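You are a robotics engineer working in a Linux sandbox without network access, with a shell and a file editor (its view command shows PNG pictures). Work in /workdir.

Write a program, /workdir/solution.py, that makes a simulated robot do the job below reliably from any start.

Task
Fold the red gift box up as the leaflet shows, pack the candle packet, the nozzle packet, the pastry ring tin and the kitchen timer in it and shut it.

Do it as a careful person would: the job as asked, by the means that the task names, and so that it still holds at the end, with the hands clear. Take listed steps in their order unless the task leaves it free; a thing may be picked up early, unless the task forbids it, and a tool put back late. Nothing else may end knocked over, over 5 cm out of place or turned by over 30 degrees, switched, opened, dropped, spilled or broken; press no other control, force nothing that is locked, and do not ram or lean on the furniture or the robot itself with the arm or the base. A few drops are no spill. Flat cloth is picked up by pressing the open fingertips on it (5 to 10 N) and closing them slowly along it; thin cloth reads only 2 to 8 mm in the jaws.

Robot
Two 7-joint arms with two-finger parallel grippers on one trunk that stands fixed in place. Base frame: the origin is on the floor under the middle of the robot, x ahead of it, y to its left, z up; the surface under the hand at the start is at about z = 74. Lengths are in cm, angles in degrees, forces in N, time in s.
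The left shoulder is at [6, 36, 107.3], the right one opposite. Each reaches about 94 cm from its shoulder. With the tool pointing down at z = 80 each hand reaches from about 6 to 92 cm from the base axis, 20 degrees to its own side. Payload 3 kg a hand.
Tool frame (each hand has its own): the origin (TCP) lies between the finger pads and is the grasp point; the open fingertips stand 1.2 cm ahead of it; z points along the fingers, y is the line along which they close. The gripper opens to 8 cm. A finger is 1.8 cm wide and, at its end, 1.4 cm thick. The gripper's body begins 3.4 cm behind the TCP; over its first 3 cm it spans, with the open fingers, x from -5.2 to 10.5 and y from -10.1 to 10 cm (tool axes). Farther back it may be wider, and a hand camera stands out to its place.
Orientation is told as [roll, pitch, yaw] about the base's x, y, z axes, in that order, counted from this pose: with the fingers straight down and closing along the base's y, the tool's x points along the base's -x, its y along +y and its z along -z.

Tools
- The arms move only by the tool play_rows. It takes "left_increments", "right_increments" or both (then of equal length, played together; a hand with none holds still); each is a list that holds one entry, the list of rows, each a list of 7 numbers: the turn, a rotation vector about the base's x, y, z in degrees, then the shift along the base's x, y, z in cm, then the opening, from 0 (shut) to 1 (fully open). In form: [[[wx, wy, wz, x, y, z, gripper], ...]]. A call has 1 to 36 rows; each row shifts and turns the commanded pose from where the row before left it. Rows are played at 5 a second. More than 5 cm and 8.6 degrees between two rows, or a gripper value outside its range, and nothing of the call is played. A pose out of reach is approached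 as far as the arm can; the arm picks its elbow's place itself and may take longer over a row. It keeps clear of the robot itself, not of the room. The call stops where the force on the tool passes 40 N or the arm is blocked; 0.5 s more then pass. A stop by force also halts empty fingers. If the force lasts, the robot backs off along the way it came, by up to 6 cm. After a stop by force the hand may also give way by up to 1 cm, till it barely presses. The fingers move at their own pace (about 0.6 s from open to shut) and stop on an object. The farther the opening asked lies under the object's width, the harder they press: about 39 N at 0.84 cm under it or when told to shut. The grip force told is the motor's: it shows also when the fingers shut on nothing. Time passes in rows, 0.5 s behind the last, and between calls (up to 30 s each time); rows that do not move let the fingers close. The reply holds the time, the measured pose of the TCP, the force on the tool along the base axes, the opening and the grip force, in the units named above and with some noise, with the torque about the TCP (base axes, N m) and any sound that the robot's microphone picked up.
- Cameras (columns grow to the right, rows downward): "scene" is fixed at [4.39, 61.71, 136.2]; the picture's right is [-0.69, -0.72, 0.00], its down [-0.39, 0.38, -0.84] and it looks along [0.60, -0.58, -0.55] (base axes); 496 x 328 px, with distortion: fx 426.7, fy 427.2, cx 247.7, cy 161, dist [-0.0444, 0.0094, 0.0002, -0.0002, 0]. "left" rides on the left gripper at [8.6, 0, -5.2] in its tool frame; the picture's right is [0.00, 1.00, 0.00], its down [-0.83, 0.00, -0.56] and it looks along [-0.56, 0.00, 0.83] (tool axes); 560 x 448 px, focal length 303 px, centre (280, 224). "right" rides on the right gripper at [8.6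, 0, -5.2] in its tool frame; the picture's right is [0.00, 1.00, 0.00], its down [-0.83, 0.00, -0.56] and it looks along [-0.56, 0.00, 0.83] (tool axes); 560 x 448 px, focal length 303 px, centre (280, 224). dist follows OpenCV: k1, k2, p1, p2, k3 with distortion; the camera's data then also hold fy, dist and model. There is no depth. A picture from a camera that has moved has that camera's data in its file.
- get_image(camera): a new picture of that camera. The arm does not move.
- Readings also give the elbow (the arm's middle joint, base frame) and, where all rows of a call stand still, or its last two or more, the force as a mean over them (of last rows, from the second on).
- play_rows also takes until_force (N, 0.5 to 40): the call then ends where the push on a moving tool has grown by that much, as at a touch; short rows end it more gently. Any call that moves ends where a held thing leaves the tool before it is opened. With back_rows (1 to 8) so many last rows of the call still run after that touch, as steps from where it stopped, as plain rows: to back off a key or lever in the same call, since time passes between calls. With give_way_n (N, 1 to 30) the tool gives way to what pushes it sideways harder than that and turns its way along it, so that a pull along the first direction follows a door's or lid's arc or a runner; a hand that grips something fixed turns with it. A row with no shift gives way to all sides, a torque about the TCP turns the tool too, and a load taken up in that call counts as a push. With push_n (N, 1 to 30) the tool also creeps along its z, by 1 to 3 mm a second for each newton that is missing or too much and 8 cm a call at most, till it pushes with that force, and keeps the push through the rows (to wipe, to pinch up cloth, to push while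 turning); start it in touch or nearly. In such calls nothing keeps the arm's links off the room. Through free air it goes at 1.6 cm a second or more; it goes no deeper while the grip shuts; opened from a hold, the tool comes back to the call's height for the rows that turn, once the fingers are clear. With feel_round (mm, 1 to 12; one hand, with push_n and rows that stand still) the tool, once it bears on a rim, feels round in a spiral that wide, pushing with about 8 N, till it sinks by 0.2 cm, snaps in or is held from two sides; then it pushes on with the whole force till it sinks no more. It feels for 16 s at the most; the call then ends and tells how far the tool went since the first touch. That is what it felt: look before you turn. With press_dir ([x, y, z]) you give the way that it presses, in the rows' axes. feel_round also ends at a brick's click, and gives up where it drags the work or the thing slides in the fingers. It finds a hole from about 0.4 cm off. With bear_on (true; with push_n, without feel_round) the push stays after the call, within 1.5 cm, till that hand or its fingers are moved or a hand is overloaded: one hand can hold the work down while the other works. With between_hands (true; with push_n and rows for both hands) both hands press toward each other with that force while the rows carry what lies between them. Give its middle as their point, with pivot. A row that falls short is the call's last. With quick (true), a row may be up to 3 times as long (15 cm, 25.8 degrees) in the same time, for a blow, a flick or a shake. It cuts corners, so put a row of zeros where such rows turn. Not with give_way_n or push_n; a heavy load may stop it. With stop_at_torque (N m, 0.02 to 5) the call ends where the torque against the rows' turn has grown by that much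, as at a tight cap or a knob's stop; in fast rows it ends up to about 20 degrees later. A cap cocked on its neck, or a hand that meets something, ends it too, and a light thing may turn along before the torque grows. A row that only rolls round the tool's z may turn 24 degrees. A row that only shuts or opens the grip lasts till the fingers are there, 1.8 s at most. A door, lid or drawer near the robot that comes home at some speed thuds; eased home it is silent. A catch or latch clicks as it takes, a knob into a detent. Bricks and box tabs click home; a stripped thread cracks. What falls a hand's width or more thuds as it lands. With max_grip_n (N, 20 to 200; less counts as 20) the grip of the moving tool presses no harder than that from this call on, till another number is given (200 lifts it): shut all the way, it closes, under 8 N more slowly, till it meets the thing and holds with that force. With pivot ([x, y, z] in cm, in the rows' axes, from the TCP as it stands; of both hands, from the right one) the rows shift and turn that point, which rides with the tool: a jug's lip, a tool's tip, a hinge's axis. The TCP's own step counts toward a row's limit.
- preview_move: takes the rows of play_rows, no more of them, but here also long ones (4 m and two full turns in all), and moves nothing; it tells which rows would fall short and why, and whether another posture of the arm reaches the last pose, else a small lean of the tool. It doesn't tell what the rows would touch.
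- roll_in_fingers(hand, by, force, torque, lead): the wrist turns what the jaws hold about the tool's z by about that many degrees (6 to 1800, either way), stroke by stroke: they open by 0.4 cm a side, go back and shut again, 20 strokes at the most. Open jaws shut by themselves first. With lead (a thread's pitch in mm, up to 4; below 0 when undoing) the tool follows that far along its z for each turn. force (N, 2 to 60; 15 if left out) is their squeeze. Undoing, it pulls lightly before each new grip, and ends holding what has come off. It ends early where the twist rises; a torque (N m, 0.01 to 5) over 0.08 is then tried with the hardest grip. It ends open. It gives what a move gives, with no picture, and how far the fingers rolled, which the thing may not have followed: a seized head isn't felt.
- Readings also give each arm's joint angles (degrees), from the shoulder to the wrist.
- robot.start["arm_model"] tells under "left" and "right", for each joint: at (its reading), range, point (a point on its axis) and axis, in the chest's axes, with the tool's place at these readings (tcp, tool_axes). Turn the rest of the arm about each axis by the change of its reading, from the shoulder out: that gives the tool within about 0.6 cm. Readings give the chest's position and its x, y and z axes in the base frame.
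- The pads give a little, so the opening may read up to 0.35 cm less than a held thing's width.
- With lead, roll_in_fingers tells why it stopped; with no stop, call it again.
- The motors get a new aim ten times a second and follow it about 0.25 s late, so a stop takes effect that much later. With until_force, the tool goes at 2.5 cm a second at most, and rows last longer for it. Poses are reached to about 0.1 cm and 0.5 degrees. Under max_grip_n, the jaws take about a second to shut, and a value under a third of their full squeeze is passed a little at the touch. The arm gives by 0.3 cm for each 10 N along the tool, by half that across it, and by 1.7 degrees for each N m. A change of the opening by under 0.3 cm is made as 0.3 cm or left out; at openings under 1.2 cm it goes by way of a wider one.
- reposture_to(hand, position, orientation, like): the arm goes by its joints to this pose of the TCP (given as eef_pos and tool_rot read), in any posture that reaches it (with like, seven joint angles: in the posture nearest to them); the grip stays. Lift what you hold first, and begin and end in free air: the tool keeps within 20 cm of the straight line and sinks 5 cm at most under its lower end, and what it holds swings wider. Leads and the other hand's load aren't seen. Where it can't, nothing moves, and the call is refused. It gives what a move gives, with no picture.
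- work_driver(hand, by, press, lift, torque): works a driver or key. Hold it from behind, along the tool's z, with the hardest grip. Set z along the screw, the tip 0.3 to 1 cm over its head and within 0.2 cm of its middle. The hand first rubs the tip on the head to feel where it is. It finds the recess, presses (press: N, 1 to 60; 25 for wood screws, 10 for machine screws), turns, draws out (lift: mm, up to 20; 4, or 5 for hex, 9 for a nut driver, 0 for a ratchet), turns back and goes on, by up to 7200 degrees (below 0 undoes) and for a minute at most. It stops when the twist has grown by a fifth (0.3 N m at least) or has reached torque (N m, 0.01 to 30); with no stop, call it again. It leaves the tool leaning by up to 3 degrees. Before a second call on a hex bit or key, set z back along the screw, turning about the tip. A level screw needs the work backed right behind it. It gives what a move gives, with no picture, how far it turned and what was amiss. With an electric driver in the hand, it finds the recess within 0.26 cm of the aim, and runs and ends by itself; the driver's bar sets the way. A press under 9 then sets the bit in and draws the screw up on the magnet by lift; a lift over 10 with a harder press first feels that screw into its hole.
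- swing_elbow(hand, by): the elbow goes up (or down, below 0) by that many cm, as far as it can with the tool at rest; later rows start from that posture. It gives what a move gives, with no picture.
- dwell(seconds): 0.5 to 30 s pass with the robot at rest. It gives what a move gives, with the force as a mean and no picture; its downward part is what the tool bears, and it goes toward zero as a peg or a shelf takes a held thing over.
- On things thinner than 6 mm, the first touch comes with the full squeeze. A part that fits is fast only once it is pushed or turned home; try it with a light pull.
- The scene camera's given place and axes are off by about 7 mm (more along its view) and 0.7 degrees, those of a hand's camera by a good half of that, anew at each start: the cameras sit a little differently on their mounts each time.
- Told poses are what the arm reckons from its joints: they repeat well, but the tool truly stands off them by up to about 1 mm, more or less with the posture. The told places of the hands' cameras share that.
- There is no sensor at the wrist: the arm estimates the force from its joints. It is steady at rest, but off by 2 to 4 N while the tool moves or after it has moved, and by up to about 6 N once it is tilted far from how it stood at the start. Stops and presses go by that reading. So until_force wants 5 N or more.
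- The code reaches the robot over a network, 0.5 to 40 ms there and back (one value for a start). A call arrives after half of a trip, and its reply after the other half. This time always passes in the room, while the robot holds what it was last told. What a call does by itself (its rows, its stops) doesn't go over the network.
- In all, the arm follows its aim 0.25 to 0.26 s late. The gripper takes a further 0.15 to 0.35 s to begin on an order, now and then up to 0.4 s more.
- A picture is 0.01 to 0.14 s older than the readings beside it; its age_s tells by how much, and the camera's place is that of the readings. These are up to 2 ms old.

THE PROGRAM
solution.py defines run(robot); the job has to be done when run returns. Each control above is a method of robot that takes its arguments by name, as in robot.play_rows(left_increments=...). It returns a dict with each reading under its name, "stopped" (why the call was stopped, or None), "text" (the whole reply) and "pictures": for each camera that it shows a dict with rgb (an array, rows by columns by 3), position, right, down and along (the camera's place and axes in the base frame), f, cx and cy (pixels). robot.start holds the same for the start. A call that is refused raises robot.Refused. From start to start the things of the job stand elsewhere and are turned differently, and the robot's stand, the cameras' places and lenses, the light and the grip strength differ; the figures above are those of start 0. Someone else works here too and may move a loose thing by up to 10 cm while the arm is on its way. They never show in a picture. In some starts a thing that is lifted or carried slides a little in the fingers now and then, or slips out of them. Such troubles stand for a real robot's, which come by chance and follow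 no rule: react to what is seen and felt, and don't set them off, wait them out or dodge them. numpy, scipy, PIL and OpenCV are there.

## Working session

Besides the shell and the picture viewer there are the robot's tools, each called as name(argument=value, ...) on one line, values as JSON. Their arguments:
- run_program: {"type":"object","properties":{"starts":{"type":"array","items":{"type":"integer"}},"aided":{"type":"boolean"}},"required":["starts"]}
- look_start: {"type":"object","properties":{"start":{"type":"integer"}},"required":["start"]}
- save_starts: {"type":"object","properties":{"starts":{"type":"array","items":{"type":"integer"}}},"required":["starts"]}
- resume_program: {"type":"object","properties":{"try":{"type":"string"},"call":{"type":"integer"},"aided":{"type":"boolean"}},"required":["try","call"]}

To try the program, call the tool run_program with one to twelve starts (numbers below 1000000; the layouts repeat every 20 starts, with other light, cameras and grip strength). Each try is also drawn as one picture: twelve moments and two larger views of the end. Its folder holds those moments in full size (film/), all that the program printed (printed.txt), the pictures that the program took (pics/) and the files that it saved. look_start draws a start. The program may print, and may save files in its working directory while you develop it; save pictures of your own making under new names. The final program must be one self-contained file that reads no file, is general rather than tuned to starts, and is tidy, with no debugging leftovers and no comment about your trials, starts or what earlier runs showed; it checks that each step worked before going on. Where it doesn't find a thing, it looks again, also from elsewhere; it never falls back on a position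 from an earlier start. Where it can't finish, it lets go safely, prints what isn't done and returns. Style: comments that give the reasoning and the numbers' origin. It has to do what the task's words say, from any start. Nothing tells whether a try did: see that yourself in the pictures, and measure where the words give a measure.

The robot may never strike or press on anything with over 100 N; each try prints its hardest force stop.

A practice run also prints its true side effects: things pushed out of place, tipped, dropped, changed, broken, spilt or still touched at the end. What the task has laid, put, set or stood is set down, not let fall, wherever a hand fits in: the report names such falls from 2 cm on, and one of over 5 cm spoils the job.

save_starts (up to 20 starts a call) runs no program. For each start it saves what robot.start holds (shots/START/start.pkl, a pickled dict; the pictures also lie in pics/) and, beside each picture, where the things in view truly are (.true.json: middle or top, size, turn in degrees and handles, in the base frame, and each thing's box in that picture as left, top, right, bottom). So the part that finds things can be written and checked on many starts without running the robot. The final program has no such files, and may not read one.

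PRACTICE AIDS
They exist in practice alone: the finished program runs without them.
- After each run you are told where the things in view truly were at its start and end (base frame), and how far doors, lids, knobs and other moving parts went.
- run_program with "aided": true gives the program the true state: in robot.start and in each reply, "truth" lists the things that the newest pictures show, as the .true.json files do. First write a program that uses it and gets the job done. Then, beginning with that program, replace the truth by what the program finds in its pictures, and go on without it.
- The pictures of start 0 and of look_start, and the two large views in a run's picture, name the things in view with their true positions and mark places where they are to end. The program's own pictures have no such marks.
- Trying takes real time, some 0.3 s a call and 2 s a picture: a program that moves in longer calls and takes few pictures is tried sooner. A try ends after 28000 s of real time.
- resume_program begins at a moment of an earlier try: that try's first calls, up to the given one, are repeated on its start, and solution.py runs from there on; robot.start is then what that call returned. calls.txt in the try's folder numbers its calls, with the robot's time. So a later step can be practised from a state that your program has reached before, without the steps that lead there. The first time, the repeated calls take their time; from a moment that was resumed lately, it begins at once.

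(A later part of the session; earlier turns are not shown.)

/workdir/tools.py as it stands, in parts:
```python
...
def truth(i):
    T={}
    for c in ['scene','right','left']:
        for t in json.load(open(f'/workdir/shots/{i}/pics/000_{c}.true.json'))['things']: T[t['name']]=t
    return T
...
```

```bash
cd /workdir; cat ex/s2.py; echo ------; cat ex/s3.py; echo ------; cat ex/click.py; echo -----; cat ex/r2.py
```

```text
SG={'left':1,'right':-1}; OTHER={'left':'right','right':'left'}; ACROSS={'left':RL,'right':RR}
def lean(h,a): return rx(-a*SG[h])@ACROSS[h]
def press(b,h,p,N=24,g=1,a=22):
    b.frame(); hold(b,h,p,lean(h,a),g,N); b.frame()
def prep(b):
    b.frame()
    b.go(left=b.pose((-14,12,32),rz(0),1),right=b.pose((-14,-14,32),rz(0),1)); b.look('left'); b.look('right')
    b.go(left=(A(50,0,92),RL@R0,1),right=(A(50,-30,92),RR@R0,1))
    b.last=b.r.swing_elbow(hand='right',by=-12); b.n+=1; b.sync('right')
def lift_side(b,h,s,top=56,bite=.7,hu=0,hg=1):
    b.frame(); v=6*SG[h]; name='right side' if s<0 else 'left side'; y=s*SG[h]
    press(b,OTHER[h],(hu,-2.5*SG[h]),g=hg)
    off=(0,-1.4*y,1.2); P=lambda r,z:b.pose((s*(7.65+r),v,z),ry(-1*s)@lean(h,0),0,off)
    def pr(): V and print('   %s%s=%s'%(np.round(b.tip(h,off)[[0,2]],2),np.round(b.F(h)[[0,2]],1),b.T[name]['now']),np.round(b.L(b.T['red gift box']['centre'])[0],1),b.F(OTHER[h]))
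    b.go(**{h:[P(2,8),P(2,1.2)]},step=3); b.sync(h)
    b.go(**{h:P(2,-.3)},step=.3,until_force=5); z=b.tip(h,off)[2]-.3-.12
    b.go(**{h:[P(2,1),P(5.4,1),P(5.4,z+.4)]},step=1.5); b.sync(h)
    b.play({h:b.via(h,[P(5.3,z),P(4.9-bite,z)],step=.25)}); pr()
    b.play({h:[P(4.9*cs(a)[0]-bite,z+4.9*cs(a)[1]) for a in (2,4,7,10,13,16,19,22,24)]}); pr()
    dwell(b,2); pr()
    b.go(**{h:[P(4.5,1),P(5.6,.8),P(5.6,3)]},step=.5); b.angles('A')
    off=(0,4*y,1.2); P=lambda r,z:b.pose((s*(7.65+r),v,z),ry(2.6*s)@lean(h,0),1,off)
    b.go(**{h:[P(5.5,3),P(5.5,3),P(5.5,3),P(5.5,.2)]},step=2); b.sync(h)
    b.play({h:b.via(h,[P(5.3,.2),P(4.4,.2)],step=.25)}); pr()
    b.play({h:[P(4.9*cs(a)[0]-np.interp(a,[25,55],[.5,.3]),.2+4.9*(cs(a)[1]-.12)) for a in (9,12,15,18,22,26,*range(30,top+1,5))]}); pr()
    dwell(b,2)
    b.go(**{h:[P(3.9,2.9),P(5.5,2.6),P(5.5,8)]},step=1); b.angles('rest')
def side2(b,h,s,over,a0=30):
    off=(0,4*s*SG[h],1.2); b.frame(); v=-5*SG[h]; R=lean(h,0)
    P=lambda r,z:b.pose((s*(7.65+r),v,z),R,1,off)
    def at(a):
        c,n=cs(a)
        if a<=85: return P(4.9*c+.15*n,.15+4.9*n-.9)
        return P(4.0*c+.15*n,.15+4.0*n-.15*c)
    z0=4.9*cs(a0)[1]-.75
    b.go(**{h:[P(5.6,8),P(5.6,z0)]},step=3); b.sync(h)
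    b.play({h:b.via(h,[at(a0)],step=.5)+[at(a) for a in np.linspace(a0,90,12)]}); b.st(); b.angles('90')
    b.play({h:[at(a) for a in np.linspace(90,over,12)[1:]]}); dwell(b,5); b.st(); b.angles('over %d'%over)
    b.play({h:[at(a) for a in np.linspace(over,70,9)[1:]]+[P(2.8,6),P(2.8,8)]}); b.angles('rest')
def near_side(b):
    yaw=yawof(b.B)-90; h='left' if yaw<5 else 'right'; o=OTHER[h]
    b.go(**{h:b.pose((-10,14*SG[h],12),lean(h,0),1),o:b.pose((0,6*SG[o],10),lean(o,22),1)})
    lift_side(b,h,-1)
    release(b,o,7); b.go(**{o:b.pose((0,15*SG[o],7),lean(o,22),1)}); press(b,o,(0,15*SG[o]))
    side2(b,h,-1,154); release(b,o,9)
def carry(b,h,s,c,yaw=0):
    b.frame(); R=ACROSS[h]
    b.go(**{h:[b.pose((s*7.8,0,8),R,.5),b.pose((s*7.8,0,2.6),R,.5)]},step=3); b.sync(h)
    b.play({h:[b.pose((s*7.65,0,2.6),R,0)]},max_grip_n=20); b.angles('pinched')
    b.c=A(c[0],c[1],74); b.B=rz(yaw)
    b.go(**{h:b.pose((s*7.65,0,2.65),R,0)},step=1.5,turn=3); b.angles('carried')
    b.play({h:[b.pose((s*7.65,0,2.65),R,.4)]}); b.go(**{h:b.pose((s*7.65,0,9),R,.4)}); b.angles('let go')
def far_side(b):
    b.frame(); b.go(left=b.pose((3,5,9),lean('left',22),.75),right=b.pose((8,-8,9),RR,1))
    lift_side(b,'right',1,hu=2.9,hg=.75)
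    release(b,'left',9); b.go(left=b.pose((0,16.5,9),lean('left',22),1)); press(b,'left',(0,16.5))
    assert b.T['left side']['now']>15; side2(b,'right',1,158)
def ear(b,h,s,f,over,z=3.5,r=3.9):
    R=ACROSS[h]; Q=R@R0; ex,ey=Q[:2,0],Q[:2,1]; b.frame()
    def P(a,zz=z,gap=0):
        c,n=cs(a); d=A(-s*n,f*c); nrm=A(s*c,f*n)
        corner=.93*np.tanh(4*nrm@ex)*ex+1.7*np.tanh(4*nrm@ey)*ey
        reach=.93*abs(nrm@ex)+1.7*abs(nrm@ey)
        p=A(s*7.65,f*7.82)+(r+.5*corner@d)*d+(.15+reach+gap)*nrm
        return b.pose((p[0],p[1],zz),R,0)
    b.go(**{h:[P(-8,8,1.2),P(-8,z,1.2)]},step=3); b.sync(h)
    b.play({h:[P(a) for a in np.linspace(-5,over,20)]}); dwell(b,5); b.angles('ear over %d'%over)
    b.play({h:[P(a) for a in np.linspace(over,72,8)[1:]]+[P(72,5.5),P(72,8)]}); b.angles('ear rest')
def ears(b):
    ear(b,'right',1,-1,145); ear(b,'right',-1,-1,152)
    b.go(right=b.pose((0,-17,8),lean('right',22),1)); release(b,'left',8); press(b,'right',(0,-17))
    b.go(left=b.pose((0,16.3,8),RL,0))
    ear(b,'left',1,1,145); ear(b,'left',-1,1,152)
V=True
------
def palm(b,h,v,a=20,N=22):
    b.frame(); R=lean(h,a); vv=v-2.7*SG[h]
    b.go(**{h:[b.pose((0,vv,8),R,0),b.pose((0,vv,2.4),R,0)]},step=3); b.sync(h)
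    b.go(**{h:b.pose((0,vv,.3),R,0)},step=.3,until_force=6); b.sync(h)
    b.play({h:[b.cmd[h]]*6},push_n=N,bear_on=True,press_dir=[0,0,-1]); b.st('palm'); b.angles(); b.frame()
def front_lift(b):
    h='left'; off=(0,-1.4,1.2); P=lambda v,z,t=-1,u=0:b.pose((u,v,z),rx(-t),0,off)
    b.go(left=[P(15,9),P(15,1.2)],step=3); b.sync(h)
    b.go(left=P(15,-.3),step=.3,until_force=5); z=b.tip(h,off)[2]-.3-.12
    b.go(left=[P(15,1),P(19,1),P(19,z+.4)],step=1.5); b.sync(h)
    b.play({h:b.via(h,[P(18.9,z),P(17.85,z)],step=.25)+[P(8.15+r*cs(a)[0],z+r*cs(a)[1]) for a in (1,2,4,6,8,11,14,17,20,22) for r in [np.interp(a,[0,20],[9.7,9.6])]]})
    dwell(b,3); b.st(); b.angles('A')
    b.go(left=[P(18,1.8),P(18.6,.8),P(19.3,.6),P(19.3,3)],step=.6); b.angles('rest')
    off=(0,4,1.2); P=lambda v,z,t=2.6,u=0:b.pose((u,v,z),rx(-t),1,off)
    b.go(left=[P(19.3,3),P(19.3,3),P(19.3,3),P(19.3,.2)],step=2); b.sync(h)
    b.play({h:b.via(h,[P(18.8,.2),P(18.0,.2)],step=.25)}); b.st('bite'); b.angles()
    for aa in ((7,10,13,16,20,24,28),range(32,66,4)):
        b.play({h:[P(8.15+r*cs(a)[0],r*cs(a)[1]-.6,np.interp(a,[25,60],[2.6,20])) for a in aa for r in [np.interp(a,[4,20,40,70],[9.85,9.6,9.4,9.3])]]}); b.st(); b.angles()
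    dwell(b,2)
    b.go(left=[P(14,7,20),P(17,4.5,10),P(18.5,4.5),P(18.5,9)],step=1); b.angles('rest')
def front_roll(b,u=-5):
    h='left'; off=(0,-1.4,1.2); P=lambda v,z,t=20:b.pose((u,v,z),rx(-t),0,off)
    b.go(left=[P(18.5,9),P(18.5,9),P(18.5,3.6)],step=2); b.sync(h)
    arc=lambda f:(7.9-4*cs(f)[1]+.15*cs(f)[0],5.2+4*cs(f)[0]+.15*cs(f)[1])
    for aa in (range(24,65,4),range(68,106,4)):
        b.play({h:b.via(h,[P(8.15+r*cs(a)[0],.15+r*cs(a)[1]) for a in aa for r in [np.interp(a,[24,100],[9.0,8.6])]],step=.8)}); b.st(); b.angles('up')
    b.play({h:[P(*arc(f)) for f in range(40,71,6)]}); b.st(); b.angles('70')
def front_close(b,u=-5,r0=4.7):
    h='left'
    def C(f,r):
        wt=np.interp(f,[70,90,120,150],[45,57,66,69]); c,n=cs(f)
        return 8.15-.67*cs(wt)[1]-r*n+.15*c,5.07+.67*cs(wt)[0]+r*c+.15*n
    P=lambda v,z,t=0:b.pose((u,v,z),rx(-t),0)
    def pr(t): b.st(); b.angles(t+' grip %g'%b.last['left_gripper_force'])
    b.play({h:[P(*(A(*C(70,r))-A(0,.15)),20) for r in np.linspace(2.7,r0,6)]}); pr('slid')
    p,R,g=b.cmd['right']; b.go(right=[(p+b.B@A(0,-1,2),R,g),(p+b.B@A(0,-3.2,4.6),R,g),(p+b.B@A(0,-12,6),R,g)],step=2.6); b.sync('right')
    b.play({h:[P(*(A(*C(f,r0))-A(0,.2)),t) for f,t in zip(np.linspace(70,86,6),np.linspace(20,0,6))]}); pr('86')
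    J=lambda vi,z,w:b.pose((u,vi+w/2,z),np.eye(3),w/8)
    def lead(rows): return [(p,R,rows[min(i+1,len(rows)-1)][2]) for i,(p,R,g) in enumerate(rows)]
    v0,z0=C(86,r0); z0-=.2
    b.play({h:lead([J(v0,z0,(8.8-v0)*k) for k in np.linspace(0,1,16)])},max_grip_n=200); pr('open')
    w=8.8-v0
    b.play({h:[J(v0,z,w) for z in np.linspace(z0,4.2,6)]}); pr('down'); z=4.2
    while b.last['left_gripper_force']<4 and w>3.5:
        w-=.3; b.play({h:[J(v0+(8.8-v0-w)/2,z,w)]*2}); pr('w %.1f'%w)
    w=b.last['left_grip_width']; z=b.tip(h)[2]; vo=b.tip(h)[1]+w/2
    r1=np.hypot(w-.8,5.35-z); f1=90+np.degrees(np.arctan2(5.35-z,w-.8)); print('r,f',r1,f1)
    for ff in np.array_split(np.arange(f1+3,181,3),6):
        rows=[]
        for f in ff:
            vi,z=C(f,r1-np.interp(f,[f1,160],[0.1,.5])); z-=np.interp(f,[90,150],[.2,0]); rows.append(J(vo-(8.25-vi),z,8.25-vi))
        b.play({h:lead(rows)}); pr('f %d'%f)
    p,R,g=b.cmd[h]; b.play({h:[(p,R,0)]*4}); pr('pinch')
    b.go(left=(p+A(0,0,.3),R,0)); pr('up')
    b.go(left=(p-A(0,0,1.2),R,0),step=.25,until_force=12); pr('down'); b.sync(h); p,R,g=b.cmd[h]
    b.play({h:[(p,R,.5)]*4}); b.angles('opened'); b.go(left=(p+A(0,0,8),R,.5)); b.angles('done')
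------
def run(robot):
    b=Bot(robot); b.frame(); h='left'
    def pr(t): b.st(); b.angles(t+' grip %g'%b.last['left_gripper_force'])
    u=b.tip(h)[0]
    J=lambda z,w,t=0,vo=8.3:b.pose((u,vo-w/2,z),rx(-t),w/8)
    b.go(left=J(1.45,3.5,-5,8.5),step=.3,max_grip_n=200); pr('low')
    b.play({h:[(*J(1.4,w,-5,8.5)[:2],max(0,w-.9)/8) for w in np.linspace(3.5,1.2,10)]+[(*J(1.4,1.2,-5,8.5)[:2],0)]*3}); pr('closing')
    b.sync(h); v=b.tip(h)[1]
    b.go(left=J(1.0,1.7,0,v+.6)); b.play({h:[b.cmd[h]]*2}); pr('loose'); b.sync(h); p,R,g=b.cmd[h]
    o=b.go(left=(p-A(0,0,1.4),R,g),step=.25,until_force=22); pr('down'); print(o['text']); b.sync(h); p,R,g=b.cmd[h]
    b.play({h:[(p+A(0,0,.5),R,.5)]*4}); b.angles('opened'); b.go(left=(p+A(0,0,8),R,.5)); b.angles('done')
    b.go(left=b.pose((-9,-2,14),rz(0),1)); b.look('left')
-----
def run(robot):
    b=Bot(robot); b.frame(); h='left'
    def pr(t): b.st(); b.angles(t+' grip %g'%b.last['left_gripper_force'])
    u=b.tip(h)[0]
    J=lambda z,w,t=0,vo=8.3:b.pose((u,vo-w/2,z),rx(-t),w/8)
    b.go(left=J(1.45,3.5,-5,8.5),step=.3,max_grip_n=200); pr('low')
    b.play({h:[(*J(1.4,w,-5,8.5)[:2],max(0,w-.9)/8) for w in np.linspace(3.5,1.2,10)]+[(*J(1.4,1.2,-5,8.5)[:2],0)]*3}); pr('closing')
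    b.sync(h); v=b.tip(h)[1]
    b.go(left=J(1.0,1.7,0,v+.6)); b.play({h:[b.cmd[h]]*2}); pr('loose'); b.sync(h); p,R,g=b.cmd[h]
    o=b.go(left=(p-A(0,0,1.4),R,g),step=.25,until_force=22); pr('down'); print(o['text']); b.sync(h); p,R,g=b.cmd[h]
    b.play({h:[(p+A(0,0,.5),R,.5)]*4}); b.angles('opened'); b.go(left=(p+A(0,0,8),R,.5)); b.angles('done')
    b.go(left=b.pose((-9,-2,14),rz(0),1)); b.look('left')
```

```bash
cd /workdir; cat ex/s4.py; echo ------; cat ex/kin.py; echo ------; cat ex/t2.py; echo -----; cat ex/arms.py; echo ----; cat fake.py
```

```text
def unit(v): return v/np.linalg.norm(v)
def lidframe(g,t):
    """hinge point, direction and inner normal of the lid (box frame)"""
    c,s=cs(g+t); return A(0,-8.15-4.93*cs(g)[0],.15+4.93*cs(g)[1]),A(0,-c,s),A(0,s,c)
U=A(1,0,0)
def tooled(b,p,z,x,w,T=None):
    x=unit(x-(x@z)*z); Q=np.c_[x,np.cross(z,x),z]
    if T is not None: p,Q=T[0]@p+T[1],T[0]@Q
    return (b.W(p),b.B@Q,w/8)
def on_wing(b,s,g,t,al,w,a=6.8,dep=2.9,tau=35,back=0,cam=1,T=None):
    H,e,n=lidframe(g,t); d=s*cs(al)[0]*U+cs(al)[1]*n; z=-(cs(tau)[0]*d+cs(tau)[1]*e)
    return tooled(b,H+s*7.18*U+a*e+dep*d-back*z,z,cam*e,w,T)
def on_flap(b,g,t,al,w,u=-2,dep=2.8,tau=35,back=0,cam=1):
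    H,e,n=lidframe(g,t); d=cs(al)[0]*e+cs(al)[1]*n; z=-(cs(tau)[0]*d-cs(tau)[1]*U)
    return tooled(b,H+15.28*e+u*U+dep*d-back*z,z,cam*U,w)
def tilted(phi,h):
    R=rx(-phi); c=A(0,8.3,0); return R,c-R@c+A(0,0,h)
def on_front(b,w,T=None,z=3.6): return tooled(b,A(0,7.81,z),A(0,0,-1),-U,w,T)
def seq(b,h,poses,step=3,turn=6): return b.via(h,poses,step,turn)
def back_up(b,cam=1):
    def pr(t): b.st(); b.angles(t)
    b.frame()
    b.go(left=[on_front(b,3.5,z=9),on_front(b,3.5)],right=b.pose((-14,-24,26),rz(0),.6),step=3); b.sync('left')
    b.play({'left':[on_front(b,0)]*3},max_grip_n=200)
    T=tilted(14,5); W=lambda *a,**k:on_wing(b,-1,*a,cam=cam,**k)
    b.go(left=on_front(b,0,T),step=1,turn=3); pr('lifted')
    b.go(right=W(-4,-2,0,5,back=6,T=T)); b.go(right=W(-4,-2,0,5,T=T),step=2); b.sync('right'); b.look('right'); pr('at wing')
    b.play({'right':[W(-4,-2,0,0,T=T)]*4},max_grip_n=200); pr('pinched')
    for gg in (np.linspace(-4,50,19),np.linspace(52,91,14)):
        L=[];R=[]
        for g in gg:
            k=np.interp(g,[-4,46],[1,0]); T=tilted(14*k,5*k-.25*(k==0)); L.append(on_front(b,0,T)); R.append(W(g,np.interp(g,[-4,25,90],[-2,12,17]),0,0,T=tilted(14*k,5*k)))
        b.play({'left':L,'right':R}); pr('g %d'%g)
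    dwell(b,4); pr('held')
    b.go(right=[W(g,np.interp(g,[54,91],[2,17]),0,0) for g in np.linspace(91,54,8)]); pr('back')
def twist(b,P,over,name):
    b.go(right=[P(al,0) for al in np.linspace(0,over,22)]); dwell(b,3); b.st(); b.angles(name+' over')
    b.go(right=[P(al,0) for al in np.linspace(over,54,8)]); b.play({'right':[P(54,4)]*4}); b.go(right=P(54,4,back=6),step=2); b.st(); b.angles(name+' rest')
def wings(b,g=54,t=2,cams=(1,1,1),over=98):
    twist(b,lambda al,w,**k:on_wing(b,-1,g,t,al,w,cam=cams[0],**k),over,'near')
    for name,P in (('far',lambda al,w,**k:on_wing(b,1,g,t,al,w,cam=cams[1],tau=45,a=9,**k)),('flap',lambda al,w,**k:on_flap(b,g,t,al,w,cam=cams[2],**k))):
        p,R,_=b.cmd['right']; q=P(0,4,back=6); top=74+27
        b.go(right=[(A(*p[:2],top),R,.5),(A(*q[0][:2],top),q[1],.5),q]); b.go(right=P(0,4),step=2); b.sync('right'); b.st(); b.angles('at '+name)
        b.play({'right':[P(0,0)]*4}); twist(b,P,over,name)
------
class Arm:
    def __init__(s,m,chest):
        s.at=np.array(m['at']); s.lo,s.hi=np.array(m['range']).T
        s.P=np.array(m['point'])+chest; s.a=np.array(m['axis']); s.a/=np.linalg.norm(s.a,axis=1)[:,None]
        s.t=np.array(m['tcp'])+chest; s.R=Rot.from_matrix(np.array(m['tool_axes']).T).as_matrix()
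        s.K=np.array([np.cross(np.eye(3),a) for a in s.a])
    def fk(s,q):
        n=len(q); R=np.tile(np.eye(3),(n,1,1)); t=np.zeros((n,3)); P=np.empty((n,7,3)); X=np.empty((n,7,3)); d=np.radians(q-s.at)
        for i in range(7):
            P[:,i]=R@s.P[i]+t; X[:,i]=R@s.a[i]
            R=R@(np.eye(3)+np.sin(d[:,i,None,None])*s.K[i]+(1-np.cos(d[:,i,None,None]))*(s.K[i]@s.K[i])); t=P[:,i]-R@s.P[i]
        return R@s.t+t,R@s.R,P,X
    def ik(s,q,p,R,n=4):
        for k in range(n):
            a,Q,P,X=s.fk(q); e=np.c_[(p-a)/30,Rot.from_matrix(R@Q.transpose(0,2,1)).as_rotvec()]; err=np.linalg.norm(e,axis=1)
            if err.max()<1e-3: break
            J=np.concatenate([np.cross(X,a[:,None]-P)/30,X],2); e*=np.minimum(1,.4/(err+1e-9))[:,None]
            step=J@np.linalg.solve(J.transpose(0,2,1)@J+1e-3*np.eye(6),e[...,None])
            q=np.clip(q+np.degrees(step[...,0]),s.lo,s.hi)
        return q,err
    def margin(s,q): return np.minimum(q-s.lo,s.hi-q).min(1)
    def postures(s,pose,n=150):
        q,err=s.ik(np.random.default_rng(0).uniform(s.lo+20,s.hi-20,(n,7)),*pose[:2],40); return q[err<5e-3]
    def follow(s,q,poses):
        m=s.margin(q); Q=[]
        for p in poses:
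            q,err=s.ik(q,*p[:2],5); m=np.minimum(m,np.where(err<.01,s.margin(q),-err*30)); Q.append(q)
        return np.array(Q),m
------
exec(open('/workdir/ex/t1.py').read().split("if __name__")[0])
def rate(h,poses,tag):
    a=arm[h]; q=a.postures(poses[0],300)
    if not len(q): return '%s: --'%tag
    Q,m=a.follow(q,poses); el=np.array([a.fk(x)[2][:,3] for x in Q]); ok=(el[:,:,2].min(0)>95)&(Q[:,:,5].min(0)>5)&(el[:,:,1].max(0)<-28)
    m=np.where(ok,m,-99); i=m.argmax(); g=m>10
    return '%s: %3.0f y %4.0f..%4.0f'%(tag,m[i],*( (el[0,g,1].min(),el[0,g,1].max()) if g.any() else (0,0)))
for c,yaw in (((53,-23),0),((46,-25),0),((50,-12),0),((50,-25),25),((50,-23),-30),((50,-23),-60)):
  b=B(c,yaw); print(c,yaw)
  for cam in (1,-1):
    for tau in (0,20,40,55):
        out=[]
        for s in (1,-1):
            W=lambda *a,**k:on_wing(b,s,*a,cam=cam,tau=tau,**k)
            P=[W(g,np.interp(g,[-4,25,90],[-2,12,17]),0,0,T=tilted(48*k,8*k)) for g in np.linspace(-4,91,12) for k in [np.interp(g,[-4,46],[1,0])]]+[W(g,2,0,0) for g in (85,70,54)]
            Tw=[W(54,2,al,0) for al in range(0,101,10)]
            out+=[rate('right',P+Tw,'handle%+d'%s),rate('right',Tw,'twist%+d'%s)]
        out+=[rate('right',[on_flap(b,54-al/6,2,al,0,cam=cam if tau else cam,tau=tau) for al in range(0,101,10)],'flap')]
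        if tau or 1: print('  cam %2d tau %2d | '%(cam,tau)+' | '.join(out))
-----
def _dh(a,d,al,q):
    ca,sa,c,s=np.cos(al),np.sin(al),np.cos(q),np.sin(q)
    return np.array([[c,-s,0,a],[s*ca,c*ca,-sa,-d*sa],[s*sa,c*sa,ca,d*ca],[0,0,0,1]])
_H=np.pi/2
_DH=[(0,33.3,0),(0,0,-_H),(0,31.6,_H),(8.25,0,_H),(-8.25,38.4,-_H),(0,0,_H),(8.8,0,_H)]
_SP={2:[(0,0,-12,6),(0,0,-6,6),(8.25,0,0,5.7),(8.25,5.5,0,5.7),(4,3,-2,5.7)],
3:[(0,0,0,5.7),(0,0,5.5,5.7),(-8.25,6,0,5.7),(-8.25,10,0,5.7),(-4,3,3,5.7)],
4:[(0,0,-22,5.7),(0,3,-19,5.3),(0,6,-15,4.3),(0,8,-10,3.8),(0,8.5,-5,4.2),(0,8,0,5.2),(0,5,0,5.2)],
5:[(0,0,0,5),(0,0,2,5),(8.8,0,0,4.7),(8.8,4,0,4.6),(8.8,-3,0,4.6),(4.4,1.5,0,5)],
6:[(0,0,7.5,4.6),(4.3,4.3,8,3.2)]}
def spheres(o,h):
    a=np.radians(o[h+'_joint angles'])*[-1,1,-1,1,-1,1,-1]; q=[-a[0],a[1],-a[2],-a[3],-a[4],np.pi-a[5],np.pi/4-a[6]]
    T=np.diag([1.,-1 if h=='left' else 1,1,1]); T[:3,3]=(6,36 if h=='left' else -36,74); out=[]
    for i,(x,d,al) in enumerate(_DH):
        T=T@_dh(x,d,al,q[i])
        for s in _SP.get(i,[]): out.append([*(T@[*s[:3],1])[:3],s[3],i+1])
    p=np.array(o[h+'_eef_pos']); R=Rot.from_euler('xyz',o[h+'_tool_rot'],degrees=True).as_matrix()@R0
    for y in np.linspace(-7.6,7.6,6):
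        for z in (-5.8,-8.5): out.append([*(p+R@[0,y,z]),2.5,8])
    out+= [[*(p+R@[9,0,-6.5]),2.2,9],[*(p+R@[5,0,-8]),2,9],[*(p+R@[-3.8,0,-5.4]),2,11],[*(p+R@[-3.8,0,-7.3]),2,11],[*p,1.5,10]]
    return np.array(out),(T@[0,0,21.04,1])[:3]-p
def clearance(o):
    a,_=spheres(o,'left'); c,_=spheres(o,'right')
    d=np.linalg.norm(a[:,None,:3]-c[None,:,:3],axis=2)-a[:,None,3]-c[None,:,3]
    i,j=np.unravel_index(d.argmin(),d.shape); return round(float(d.min()),1),int(a[i,4]),int(c[j,4])
----
"""kinematic stand-in for the robot: reach, joint limits and arm clearance of a program, without physics"""
import numpy as np, sys, tools
from scipy.spatial.transform import Rotation as Rot
R0=np.diag([-1.,1,-1])
exec(open('/workdir/ex/arms.py').read())
def rod(a,t):
    K=np.array([[0,-a[2],a[1]],[a[2],0,-a[0]],[-a[1],a[0],0]]); return np.eye(3)+np.sin(t)*K+(1-np.cos(t))*K@K
class Arm:
    def __init__(s,m):
        s.at=np.array(m['at']); s.q=s.at.copy(); s.P=np.array(m['point'])+[0,0,107.3]; s.a=np.array(m['axis']); s.a/=np.linalg.norm(s.a,axis=1)[:,None]
        s.t=np.array(m['tcp'])+[0,0,107.3]; s.R=Rot.from_matrix(np.array(m['tool_axes']).T).as_matrix(); s.rg=np.array(m['range'])
    def fk(s,q):
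        R=np.eye(3); t=np.zeros(3); P=[];Ax=[]
        for i in range(7):
            P.append(R@s.P[i]+t); Ax.append(R@s.a[i]); Q=rod(s.a[i],np.radians(q[i]-s.at[i])); t=t+R@(s.P[i]-Q@s.P[i]); R=R@Q
        p=R@s.t+t; P=np.array(P); Ax=np.array(Ax)
        return p,R@s.R,np.vstack([np.cross(Ax,p-P).T/30,Ax.T]),P,Ax
    def ik(s,p,R,it=12):
        for k in range(it):
            a,Q,J,_,_=s.fk(s.q); e=np.r_[(p-a)/30,Rot.from_matrix(R@Q.T).as_rotvec()]
            if np.linalg.norm(e)<3e-4: break
            e*=min(1,.08/np.linalg.norm(e)); free=np.ones(7)
            for _ in range(3):
                Jf=J*free; d=np.degrees(Jf.T@np.linalg.solve(Jf@Jf.T+1e-4*np.eye(6),e)); bad=(s.q+d<s.rg[:,0])|(s.q+d>s.rg[:,1])
                if not (bad&(free>0)).any(): break
                free[bad]=0
            s.q=np.clip(s.q+d,*s.rg.T)
        return np.linalg.norm(e[:3])*30+np.linalg.norm(e[3:])*20
    def elbow(s): return s.fk(s.q)[3][3]
    def swing(s,by,out):
        p,R,*_=s.fk(s.q); z=s.elbow()[2]+by
        for k in range(400):
            _,_,J,P,Ax=s.fk(s.q); n=np.linalg.svd(J)[2][-1]; v=np.cross(Ax[:3],P[3]-P[:3]).T@n[:3]
            if v[1]*out*by>0: n=-n
            s.q=s.q+n*1.0; s.ik(p,R)
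            if (s.elbow()[2]-z)*np.sign(by)>0: break
class Fake:
    class Refused(Exception): pass
    def __init__(s,i,quiet=True):
        s.st=tools.start(i); s.arm={h:Arm(s.st['arm_model'][h]) for h in ('left','right')}; s.g={h:1. for h in s.arm}; s.t=0; s.n=0; s.worst=(99,); s.log=[]
        s.truth=list(tools.truth(i).values()); s.cmd={h:a.fk(a.q)[:2] for h,a in s.arm.items()}
        s.start=dict(s.st,**s.reply()); s.start['pictures']=s.st['pictures']
    def reply(s,stop=None):
        o={'clock':round(s.t,1),'stopped':stop,'text':'','truth':s.truth if s.n==0 else None,'pictures':{'left':None,'right':None,'scene':None}}
        for h,a in s.arm.items():
            p,R,_,P,_=a.fk(a.q); o.update({h+'_eef_pos':list(p),h+'_tool_rot':list(Rot.from_matrix(R@R0).as_euler('xyz',degrees=True)),h+'_ft_force':[0,0,0],h+'_torque':[0,0,0],h+'_grip_width':8*s.g[h],h+'_gripper_force':0,h+'_joint angles':np.round(a.q,1).tolist(),h+'_elbow':np.round(P[3],1).tolist()})
        return o
    def play_rows(s,left_increments=None,right_increments=None,until_force=None,**kw):
        s.n+=1; rows={h:v[0] for h,v in (('left',left_increments),('right',right_increments)) if v}; stop=None; worst=(99,); err={h:0 for h in rows}
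        for i in range(len(list(rows.values())[0])):
            for h,v in rows.items():
                r=np.array(v[i]); p,R=s.cmd[h]
                assert np.linalg.norm(r[3:6])<=5.001 and np.linalg.norm(r[:3])<=8.601 and 0<=r[6]<=1,(s.n,r)
                p,R=p+r[3:6],Rot.from_rotvec(r[:3],degrees=True).as_matrix()@R; s.g[h]=r[6]
                if until_force and (p+R[:,2]*1.2)[2]<74.2: stop='force'
                s.cmd[h]=(p,R); err[h]=max(err[h],s.arm[h].ik(p,R))
            s.t+=.2; worst=min(worst,clearance(s.reply()))
            if stop: break
        s.t+=.5; s.log.append((s.n,worst,err,{h:float(np.min(np.minimum(a.q-a.rg[:,0],a.rg[:,1]-a.q))) for h,a in s.arm.items()}))
        return s.reply(stop)
    def swing_elbow(s,hand,by):
        s.n+=1; s.arm[hand].swing(by,1 if hand=='left' else -1); return s.reply()
    def dwell(s,seconds): s.n+=1; s.t+=seconds; return s.reply()
    def get_image(s,camera): s.n+=1; return s.reply()
    def report(s,lim=3):
        for n,w,e,m in s.log:
            if w[0]<lim or max(e.values())>.3 or min(m.values())<2: print('  call',n,'clear',w,'short',{h[0]:round(v,1) for h,v in e.items()},'limit',{h[0]:round(v) for h,v in m.items()})
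        print('calls',s.n,'time',round(s.t))
if __name__=='__main__':
    G={}; exec(open(sys.argv[1]).read(),G)
    for i in map(int,sys.argv[2:]):
        f=Fake(i); print('== start',i); G['run'](f); f.report()
```

```bash
cd /workdir; ls v | head -80; ls pics | head; ls runs | tail -5; ls runs/042_start9 runs/042_start9/pics runs/042_start9/film; cat ex/t1.py; cat tools.py; cat mont.py
```

```text
a.png
all_left0.png
all_left1.png
all_right0.png
all_right1.png
all_scene0.png
all_scene1.png
b.png
m.png
038_start9
039_start9
040_start9
041_start9
042_start9
runs/042_start9:
calls.txt
film
film.png
pics
printed.txt
solution.py

runs/042_start9/film:
00_233s.png
01_233s.png
02_233s.png
03_249s.png
04_249s.png
05_249s.png
06_249s.png
07_249s.png
08_249s.png
09_257s.png
10_257s.png
11_257s.png

runs/042_start9/pics:
158_left.json
158_left.png
import tools,sys
for f in ('lib','arms','kin','s2','s4'): exec(open(f'/workdir/ex/{f}.py').read())
st=tools.start(9); arm={h:Arm(st['arm_model'][h],A(0,0,107.3)) for h in ('left','right')}
class B(Bot):
    def __init__(s,c,yaw): s.c=A(*c,74); s.B=rz(yaw)
def rate(h,poses,tag):
    a=arm[h]; q=a.postures(poses[0])
    if not len(q): print(tag,'unreachable'); return
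    Q,m=a.follow(q,poses); el=np.array([a.fk(x)[2][:,3] for x in Q]); ok=el[:,:,2].min(0)>88
    m=np.where(ok,m,-99); i=m.argmax(); print(tag,'n',(m>8).sum(),'best %.0f'%m[i],Q[0,i].round(),'->',Q[-1,i].round(),'elbow',el[0,i].round())
if __name__=='__main__':
  b=B((53,-23),0)
  for cam in (1,-1):
    for tau in (20,40,55):
        W=lambda *a,**k:on_wing(b,-1,*a,cam=cam,tau=tau,**k)
        P=[W(g,np.interp(g,[-4,25,90],[-2,12,17]),0,0,T=tilted(14*k,5*k)) for g in np.linspace(-4,91,12) for k in [np.interp(g,[-4,46],[1,0])]]+[W(g,2,0,0) for g in (85,70,54)]+[W(54,2,al,0) for al in range(0,101,10)]
        rate('right',P,f'near cam {cam} tau {tau}')
        rate('right',[on_wing(b,1,54,2,al,0,cam=cam,tau=tau,a=9) for al in range(0,101,10)],f'far  cam {cam} tau {tau}')
        rate('right',[on_flap(b,54,2,al,0,cam=cam,tau=tau) for al in range(0,101,10)],f'flap cam {cam} tau {tau}')
import json,pickle,numpy as np,cv2
def start(i): return pickle.load(open(f'/workdir/shots/{i}/start.pkl','rb'))
def truth(i):
    T={}
    for c in ['scene','right','left']:
        for t in json.load(open(f'/workdir/shots/{i}/pics/000_{c}.true.json'))['things']: T[t['name']]=t
    return T
def proj(p,P):
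    d=np.asarray(P,float)-p['position']
    z=d@np.asarray(p['along']); x=d@np.asarray(p['right'])/z; y=d@np.asarray(p['down'])/z
    if 'dist' in p and p['dist'] is not None:
        k1,k2,p1,p2,k3=p['dist']; r=x*x+y*y; g=1+k1*r+k2*r*r+k3*r**3
        x,y=x*g+2*p1*x*y+p2*(r+2*x*x),y*g+p1*(r+2*y*y)+2*p2*x*y
    return np.stack([p['cx']+p['f']*x,p['cy']+p.get('fy',p['f'])*y],-1)
def loadpic(path):
    p=json.load(open(path.replace('.png','.json')))
    p={k:(np.array(v) if isinstance(v,list) else v) for k,v in p.items()}
    p['rgb']=cv2.imread(path)[:,:,::-1].copy(); return p
import sys,cv2,numpy as np,glob,os
# usage: mont.py out cols scale files...
out,cols,sc=sys.argv[1],int(sys.argv[2]),float(sys.argv[3]); fs=sys.argv[4:]
ims=[]
for f in fs:
    im=cv2.imread(f); 
    if im.shape[:2]!=(448,560):
        k=min(448/im.shape[0],560/im.shape[1]); im=cv2.resize(im,None,fx=k,fy=k); c=np.zeros((448,560,3),np.uint8); c[:im.shape[0],:im.shape[1]]=im[:448,:560]; im=c
    im=cv2.resize(im,None,fx=sc,fy=sc,interpolation=cv2.INTER_AREA if sc<1 else cv2.INTER_CUBIC)
    cv2.putText(im,os.path.basename(f)[:-4],(4,16),0,.55,(0,255,255),2); ims.append(im)
while len(ims)%cols: ims.append(np.zeros_like(ims[0]))
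cv2.imwrite(out,np.vstack([np.hstack(ims[i:i+cols]) for i in range(0,len(ims),cols)]))
```

```bash
cd /workdir; python -c "
import tools, json
t=tools.truth(9)
for k,v in t.items(): print(json.dumps(v)[:420])
"
```

```text
{"name": "red gift box", "centre": [51.3, -20.3, 74.1], "size": [15.3, 16.3, 0.3], "yaw": 175.0, "tilt": 0, "foot_top_z": [74.0, 74.3]}
{"name": "candle packet", "centre": [52.9, 28.6, 75.4], "size": [6.6, 4.2, 2.0], "yaw": -85.0, "tilt": 0, "foot_top_z": [74.4, 76.4], "box": [316, 115, 395, 171]}
{"name": "red gift box inside", "top": [51.3, -20.5, 74.3], "size": [12.6, 12.6], "yaw": 175.0}
{"name": "nozzle packet", "centre": [46.8, 14.3, 75.4], "size": [6.2, 4.4, 2.1], "yaw": -80.0, "tilt": 0, "foot_top_z": [74.4, 76.5], "box": [135, 30, 233, 108]}
{"name": "pastry ring tin", "centre": [45.2, 27.7, 75.4], "size": [5.3, 5.3, 2.1], "yaw": -173.0, "tilt": 0, "foot_top_z": [74.4, 76.5], "box": [321, 5, 394, 86]}
{"name": "kitchen timer", "centre": [54.5, 15.2, 75.4], "size": [5.5, 5.5, 2.1], "yaw": -173.0, "tilt": 0, "foot_top_z": [74.4, 76.5], "box": [180, 129, 241, 189]}
{"name": "white goods tray", "centre": [50.0, 21.2, 74.6], "size": [17.5, 27.0, 1.2], "yaw": -173.0, "tilt": 0, "foot_top_z": [74.0, 75.2], "box": [85, 0, 444, 209]}
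{"name": "red gift box right side", "centre": [41.2, -19.4, 74.1], "moves": "turns", "axis": [0.09, 1.0, 0.0], "pivot": [43.7, -19.6, 74.1], "now": -0.0, "shut_open": [90.0, 0.0]}
{"name": "red gift box back wall", "centre": [50.4, -30.9, 74.1], "moves": "turns", "axis": [-1.0, 0.09, 0.0], "pivot": [50.6, -28.4, 74.1], "now": -0.0, "shut_open": [90.0, 0.0]}
{"name": "red gift box left side", "centre": [61.4, -21.2, 74.1], "moves": "turns", "axis": [-0.09, -1.0, 0.0], "pivot": [58.9, -21.0, 74.1], "now": -0.0, "shut_open": [90.0, 0.0]}
{"name": "red gift box front wall", "centre": [52.2, -9.7, 74.1], "moves": "turns", "axis": [1.0, -0.09, 0.0], "pivot": [52.0, -12.2, 74.1], "now": -0.0, "shut_open": [90.0, 0.0], "box": [0, 192, 9, 205]}
{"name": "red gift box right back ear", "centre": [40.3, -30.0, 74.1], "handles": [[40.6, -32.1, 74.1]], "moves": "turns", "axis": [-1.0, 0.09, 0.0], "pivot": [40.5, -27.2, 74.1], "now": 0.0, "shut_open": [90.0, 0.0]}
{"name": "red gift box wall top", "centre": [52.5, -6.9, 74.1], "moves": "turns", "axis": [1.0, -0.09, 0.0], "pivot": [52.4, -7.3, 74.1], "now": -0.0, "shut_open": [90.0, 0.0], "box": [0, 179, 11, 202]}
{"name": "red gift box right front ear", "centre": [42.2, -8.7, 74.1], "handles": [[42.8, -6.5, 74.1]], "moves": "turns", "axis": [1.0, -0.09, 0.0], "pivot": [41.8, -11.6, 74.1], "now": -0.0, "shut_open": [90.0, 0.0]}
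{"name": "red gift box left back ear", "centre": [60.5, -31.7, 74.1], "handles": [[59.3, -33.7, 74.1]], "moves": "turns", "axis": [-1.0, 0.09, 0.0], "pivot": [60.8, -29.0, 74.1], "now": 0.0, "shut_open": [90.0, 0.0]}
{"name": "red gift box left front ear", "centre": [62.3, -10.5, 74.1], "handles": [[61.5, -8.1, 74.1]], "moves": "turns", "axis": [1.0, -0.09, 0.0], "pivot": [62.1, -13.4, 74.1], "now": -0.0, "shut_open": [90.0, 0.0], "box": [0, 205, 28, 238]}
```

View /workdir/start0/pics/000_scene.png

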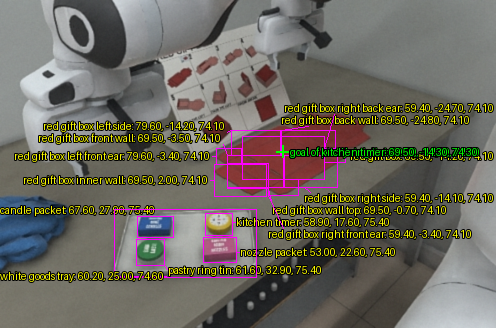

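View /workdir/runs/042_start9/film.png

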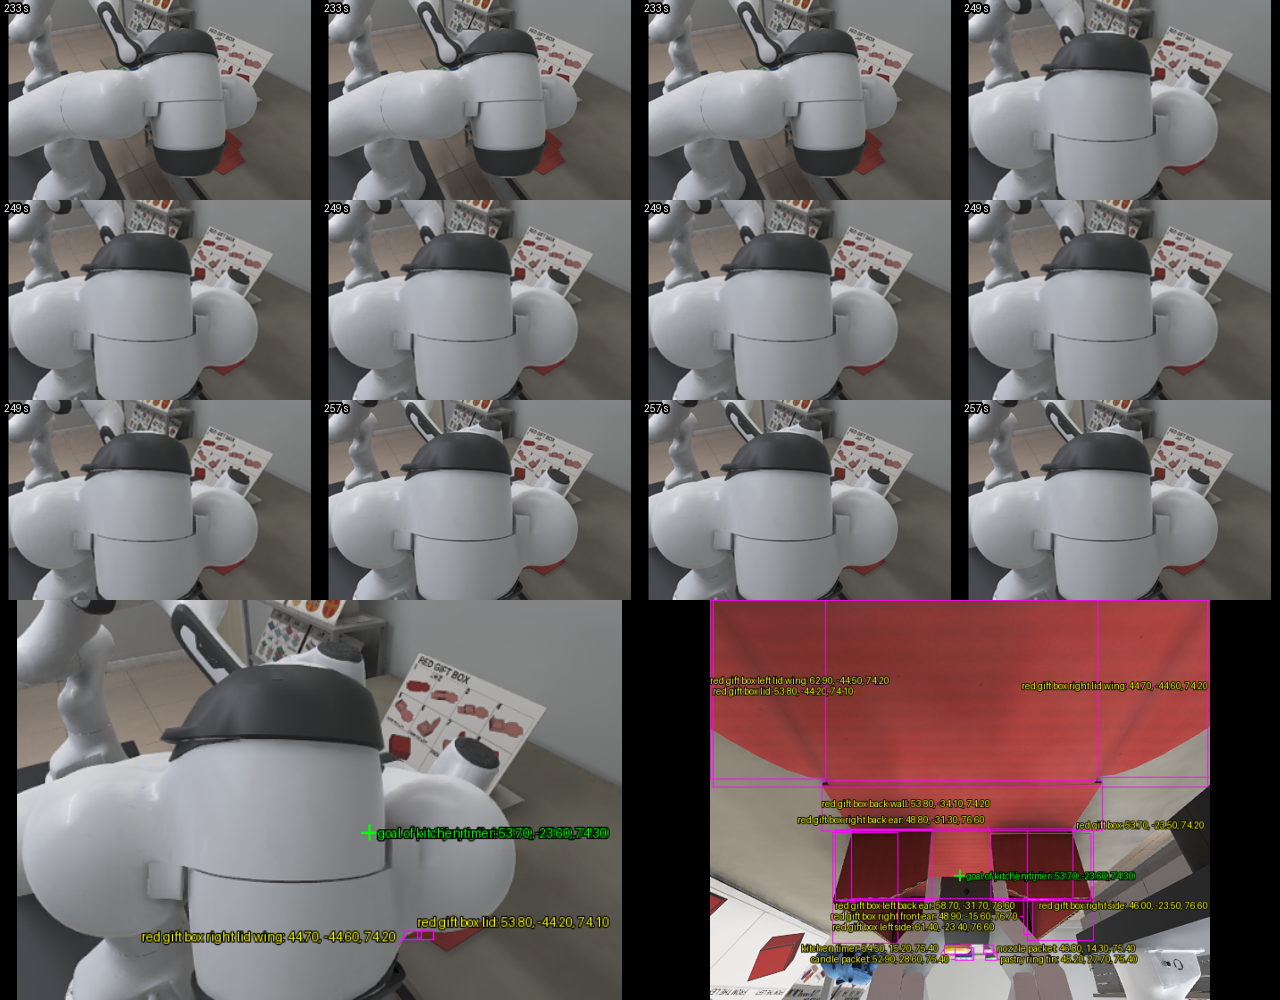

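```bash
cd /workdir; ls runs | head -50; ls runs/00[2-6]*/pics; grep -l leaflet runs/*/pics/*.json 2>/dev/null | head
```

```text
002_start9
003_start1
004_start1
005_start1
006_start9
007_start9
008_start16
009_start16
010_start9
011_start9
012_start9
013_start9
014_start16
015_start9
016_start9
017_start9
018_start9
019_start9
020_start9
021_start9
022_start9
023_start9
024_start9
025_start9
026_start9
027_start9
028_start9
029_start9
030_start9
031_start9
032_start9
033_start9
034_start9
035_start9
036_start9
037_start9
038_start9
039_start9
040_start9
041_start9
042_start9
runs/002_start9/pics:
000_left.json
000_left.png
000_right.json
000_right.png
000_scene.json
000_scene.png
015_right.json
015_right.png
016_left.json
016_left.png
020_right.json
020_right.png
022_right.json
022_right.png
025_right.json
025_right.png
027_right.json
027_right.png
029_right.json
029_right.png
031_right.json
031_right.png
034_right.json
034_right.png
036_right.json
036_right.png
038_right.json
038_right.png
041_right.json
041_right.png
043_right.json
043_right.png
046_right.json
046_right.png
048_right.json
048_right.png
051_right.json
051_right.png
053_right.json
053_right.png
056_right.json
056_right.png
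057_scene.json
057_scene.png

runs/003_start1/pics:
000_left.json
000_left.png
000_right.json
000_right.png
000_scene.json
000_scene.png
002_right.json
002_right.png
053_right.json
053_right.png

runs/004_start1/pics:
000_left.json
000_left.png
000_right.json
000_right.png
000_scene.json
000_scene.png
002_left.json
002_left.png
003_right.json
003_right.png

runs/005_start1/pics:
000_left.json
000_left.png
000_right.json
000_right.png
000_scene.json
000_scene.png
002_left.json
002_left.png
003_right.json
003_right.png

runs/006_start9/pics:
000_left.json
000_left.png
000_right.json
000_right.png
000_scene.json
000_scene.png
002_left.json
002_left.png
003_right.json
003_right.png
```

```bash
cd /workdir; python mont.py v/m.png 4 0.55 runs/002_start9/pics/015_right.png runs/002_start9/pics/016_left.png runs/003_start1/pics/002_right.png runs/003_start1/pics/053_right.png runs/004_start1/pics/002_left.png runs/004_start1/pics/003_right.png runs/005_start1/pics/002_left.png runs/005_start1/pics/003_right.png
```

```text
(no output)
```

View /workdir/v/m.png

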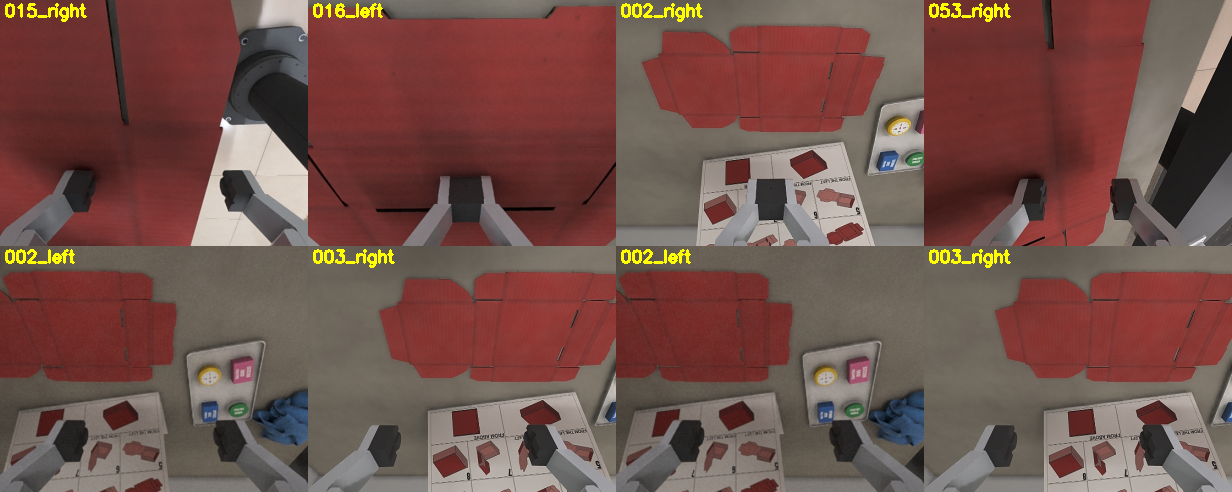

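```bash
cd /workdir; python mont.py v/m.png 6 0.4 runs/002_start9/pics/0[2-5]*_right.png; python - <<'E'
import cv2
a=cv2.imread('v/a.png'); b=cv2.imread('v/b.png'); print(a.shape,b.shape)
E
```

```text
(467, 1792, 3) (1024, 1792, 3)
```

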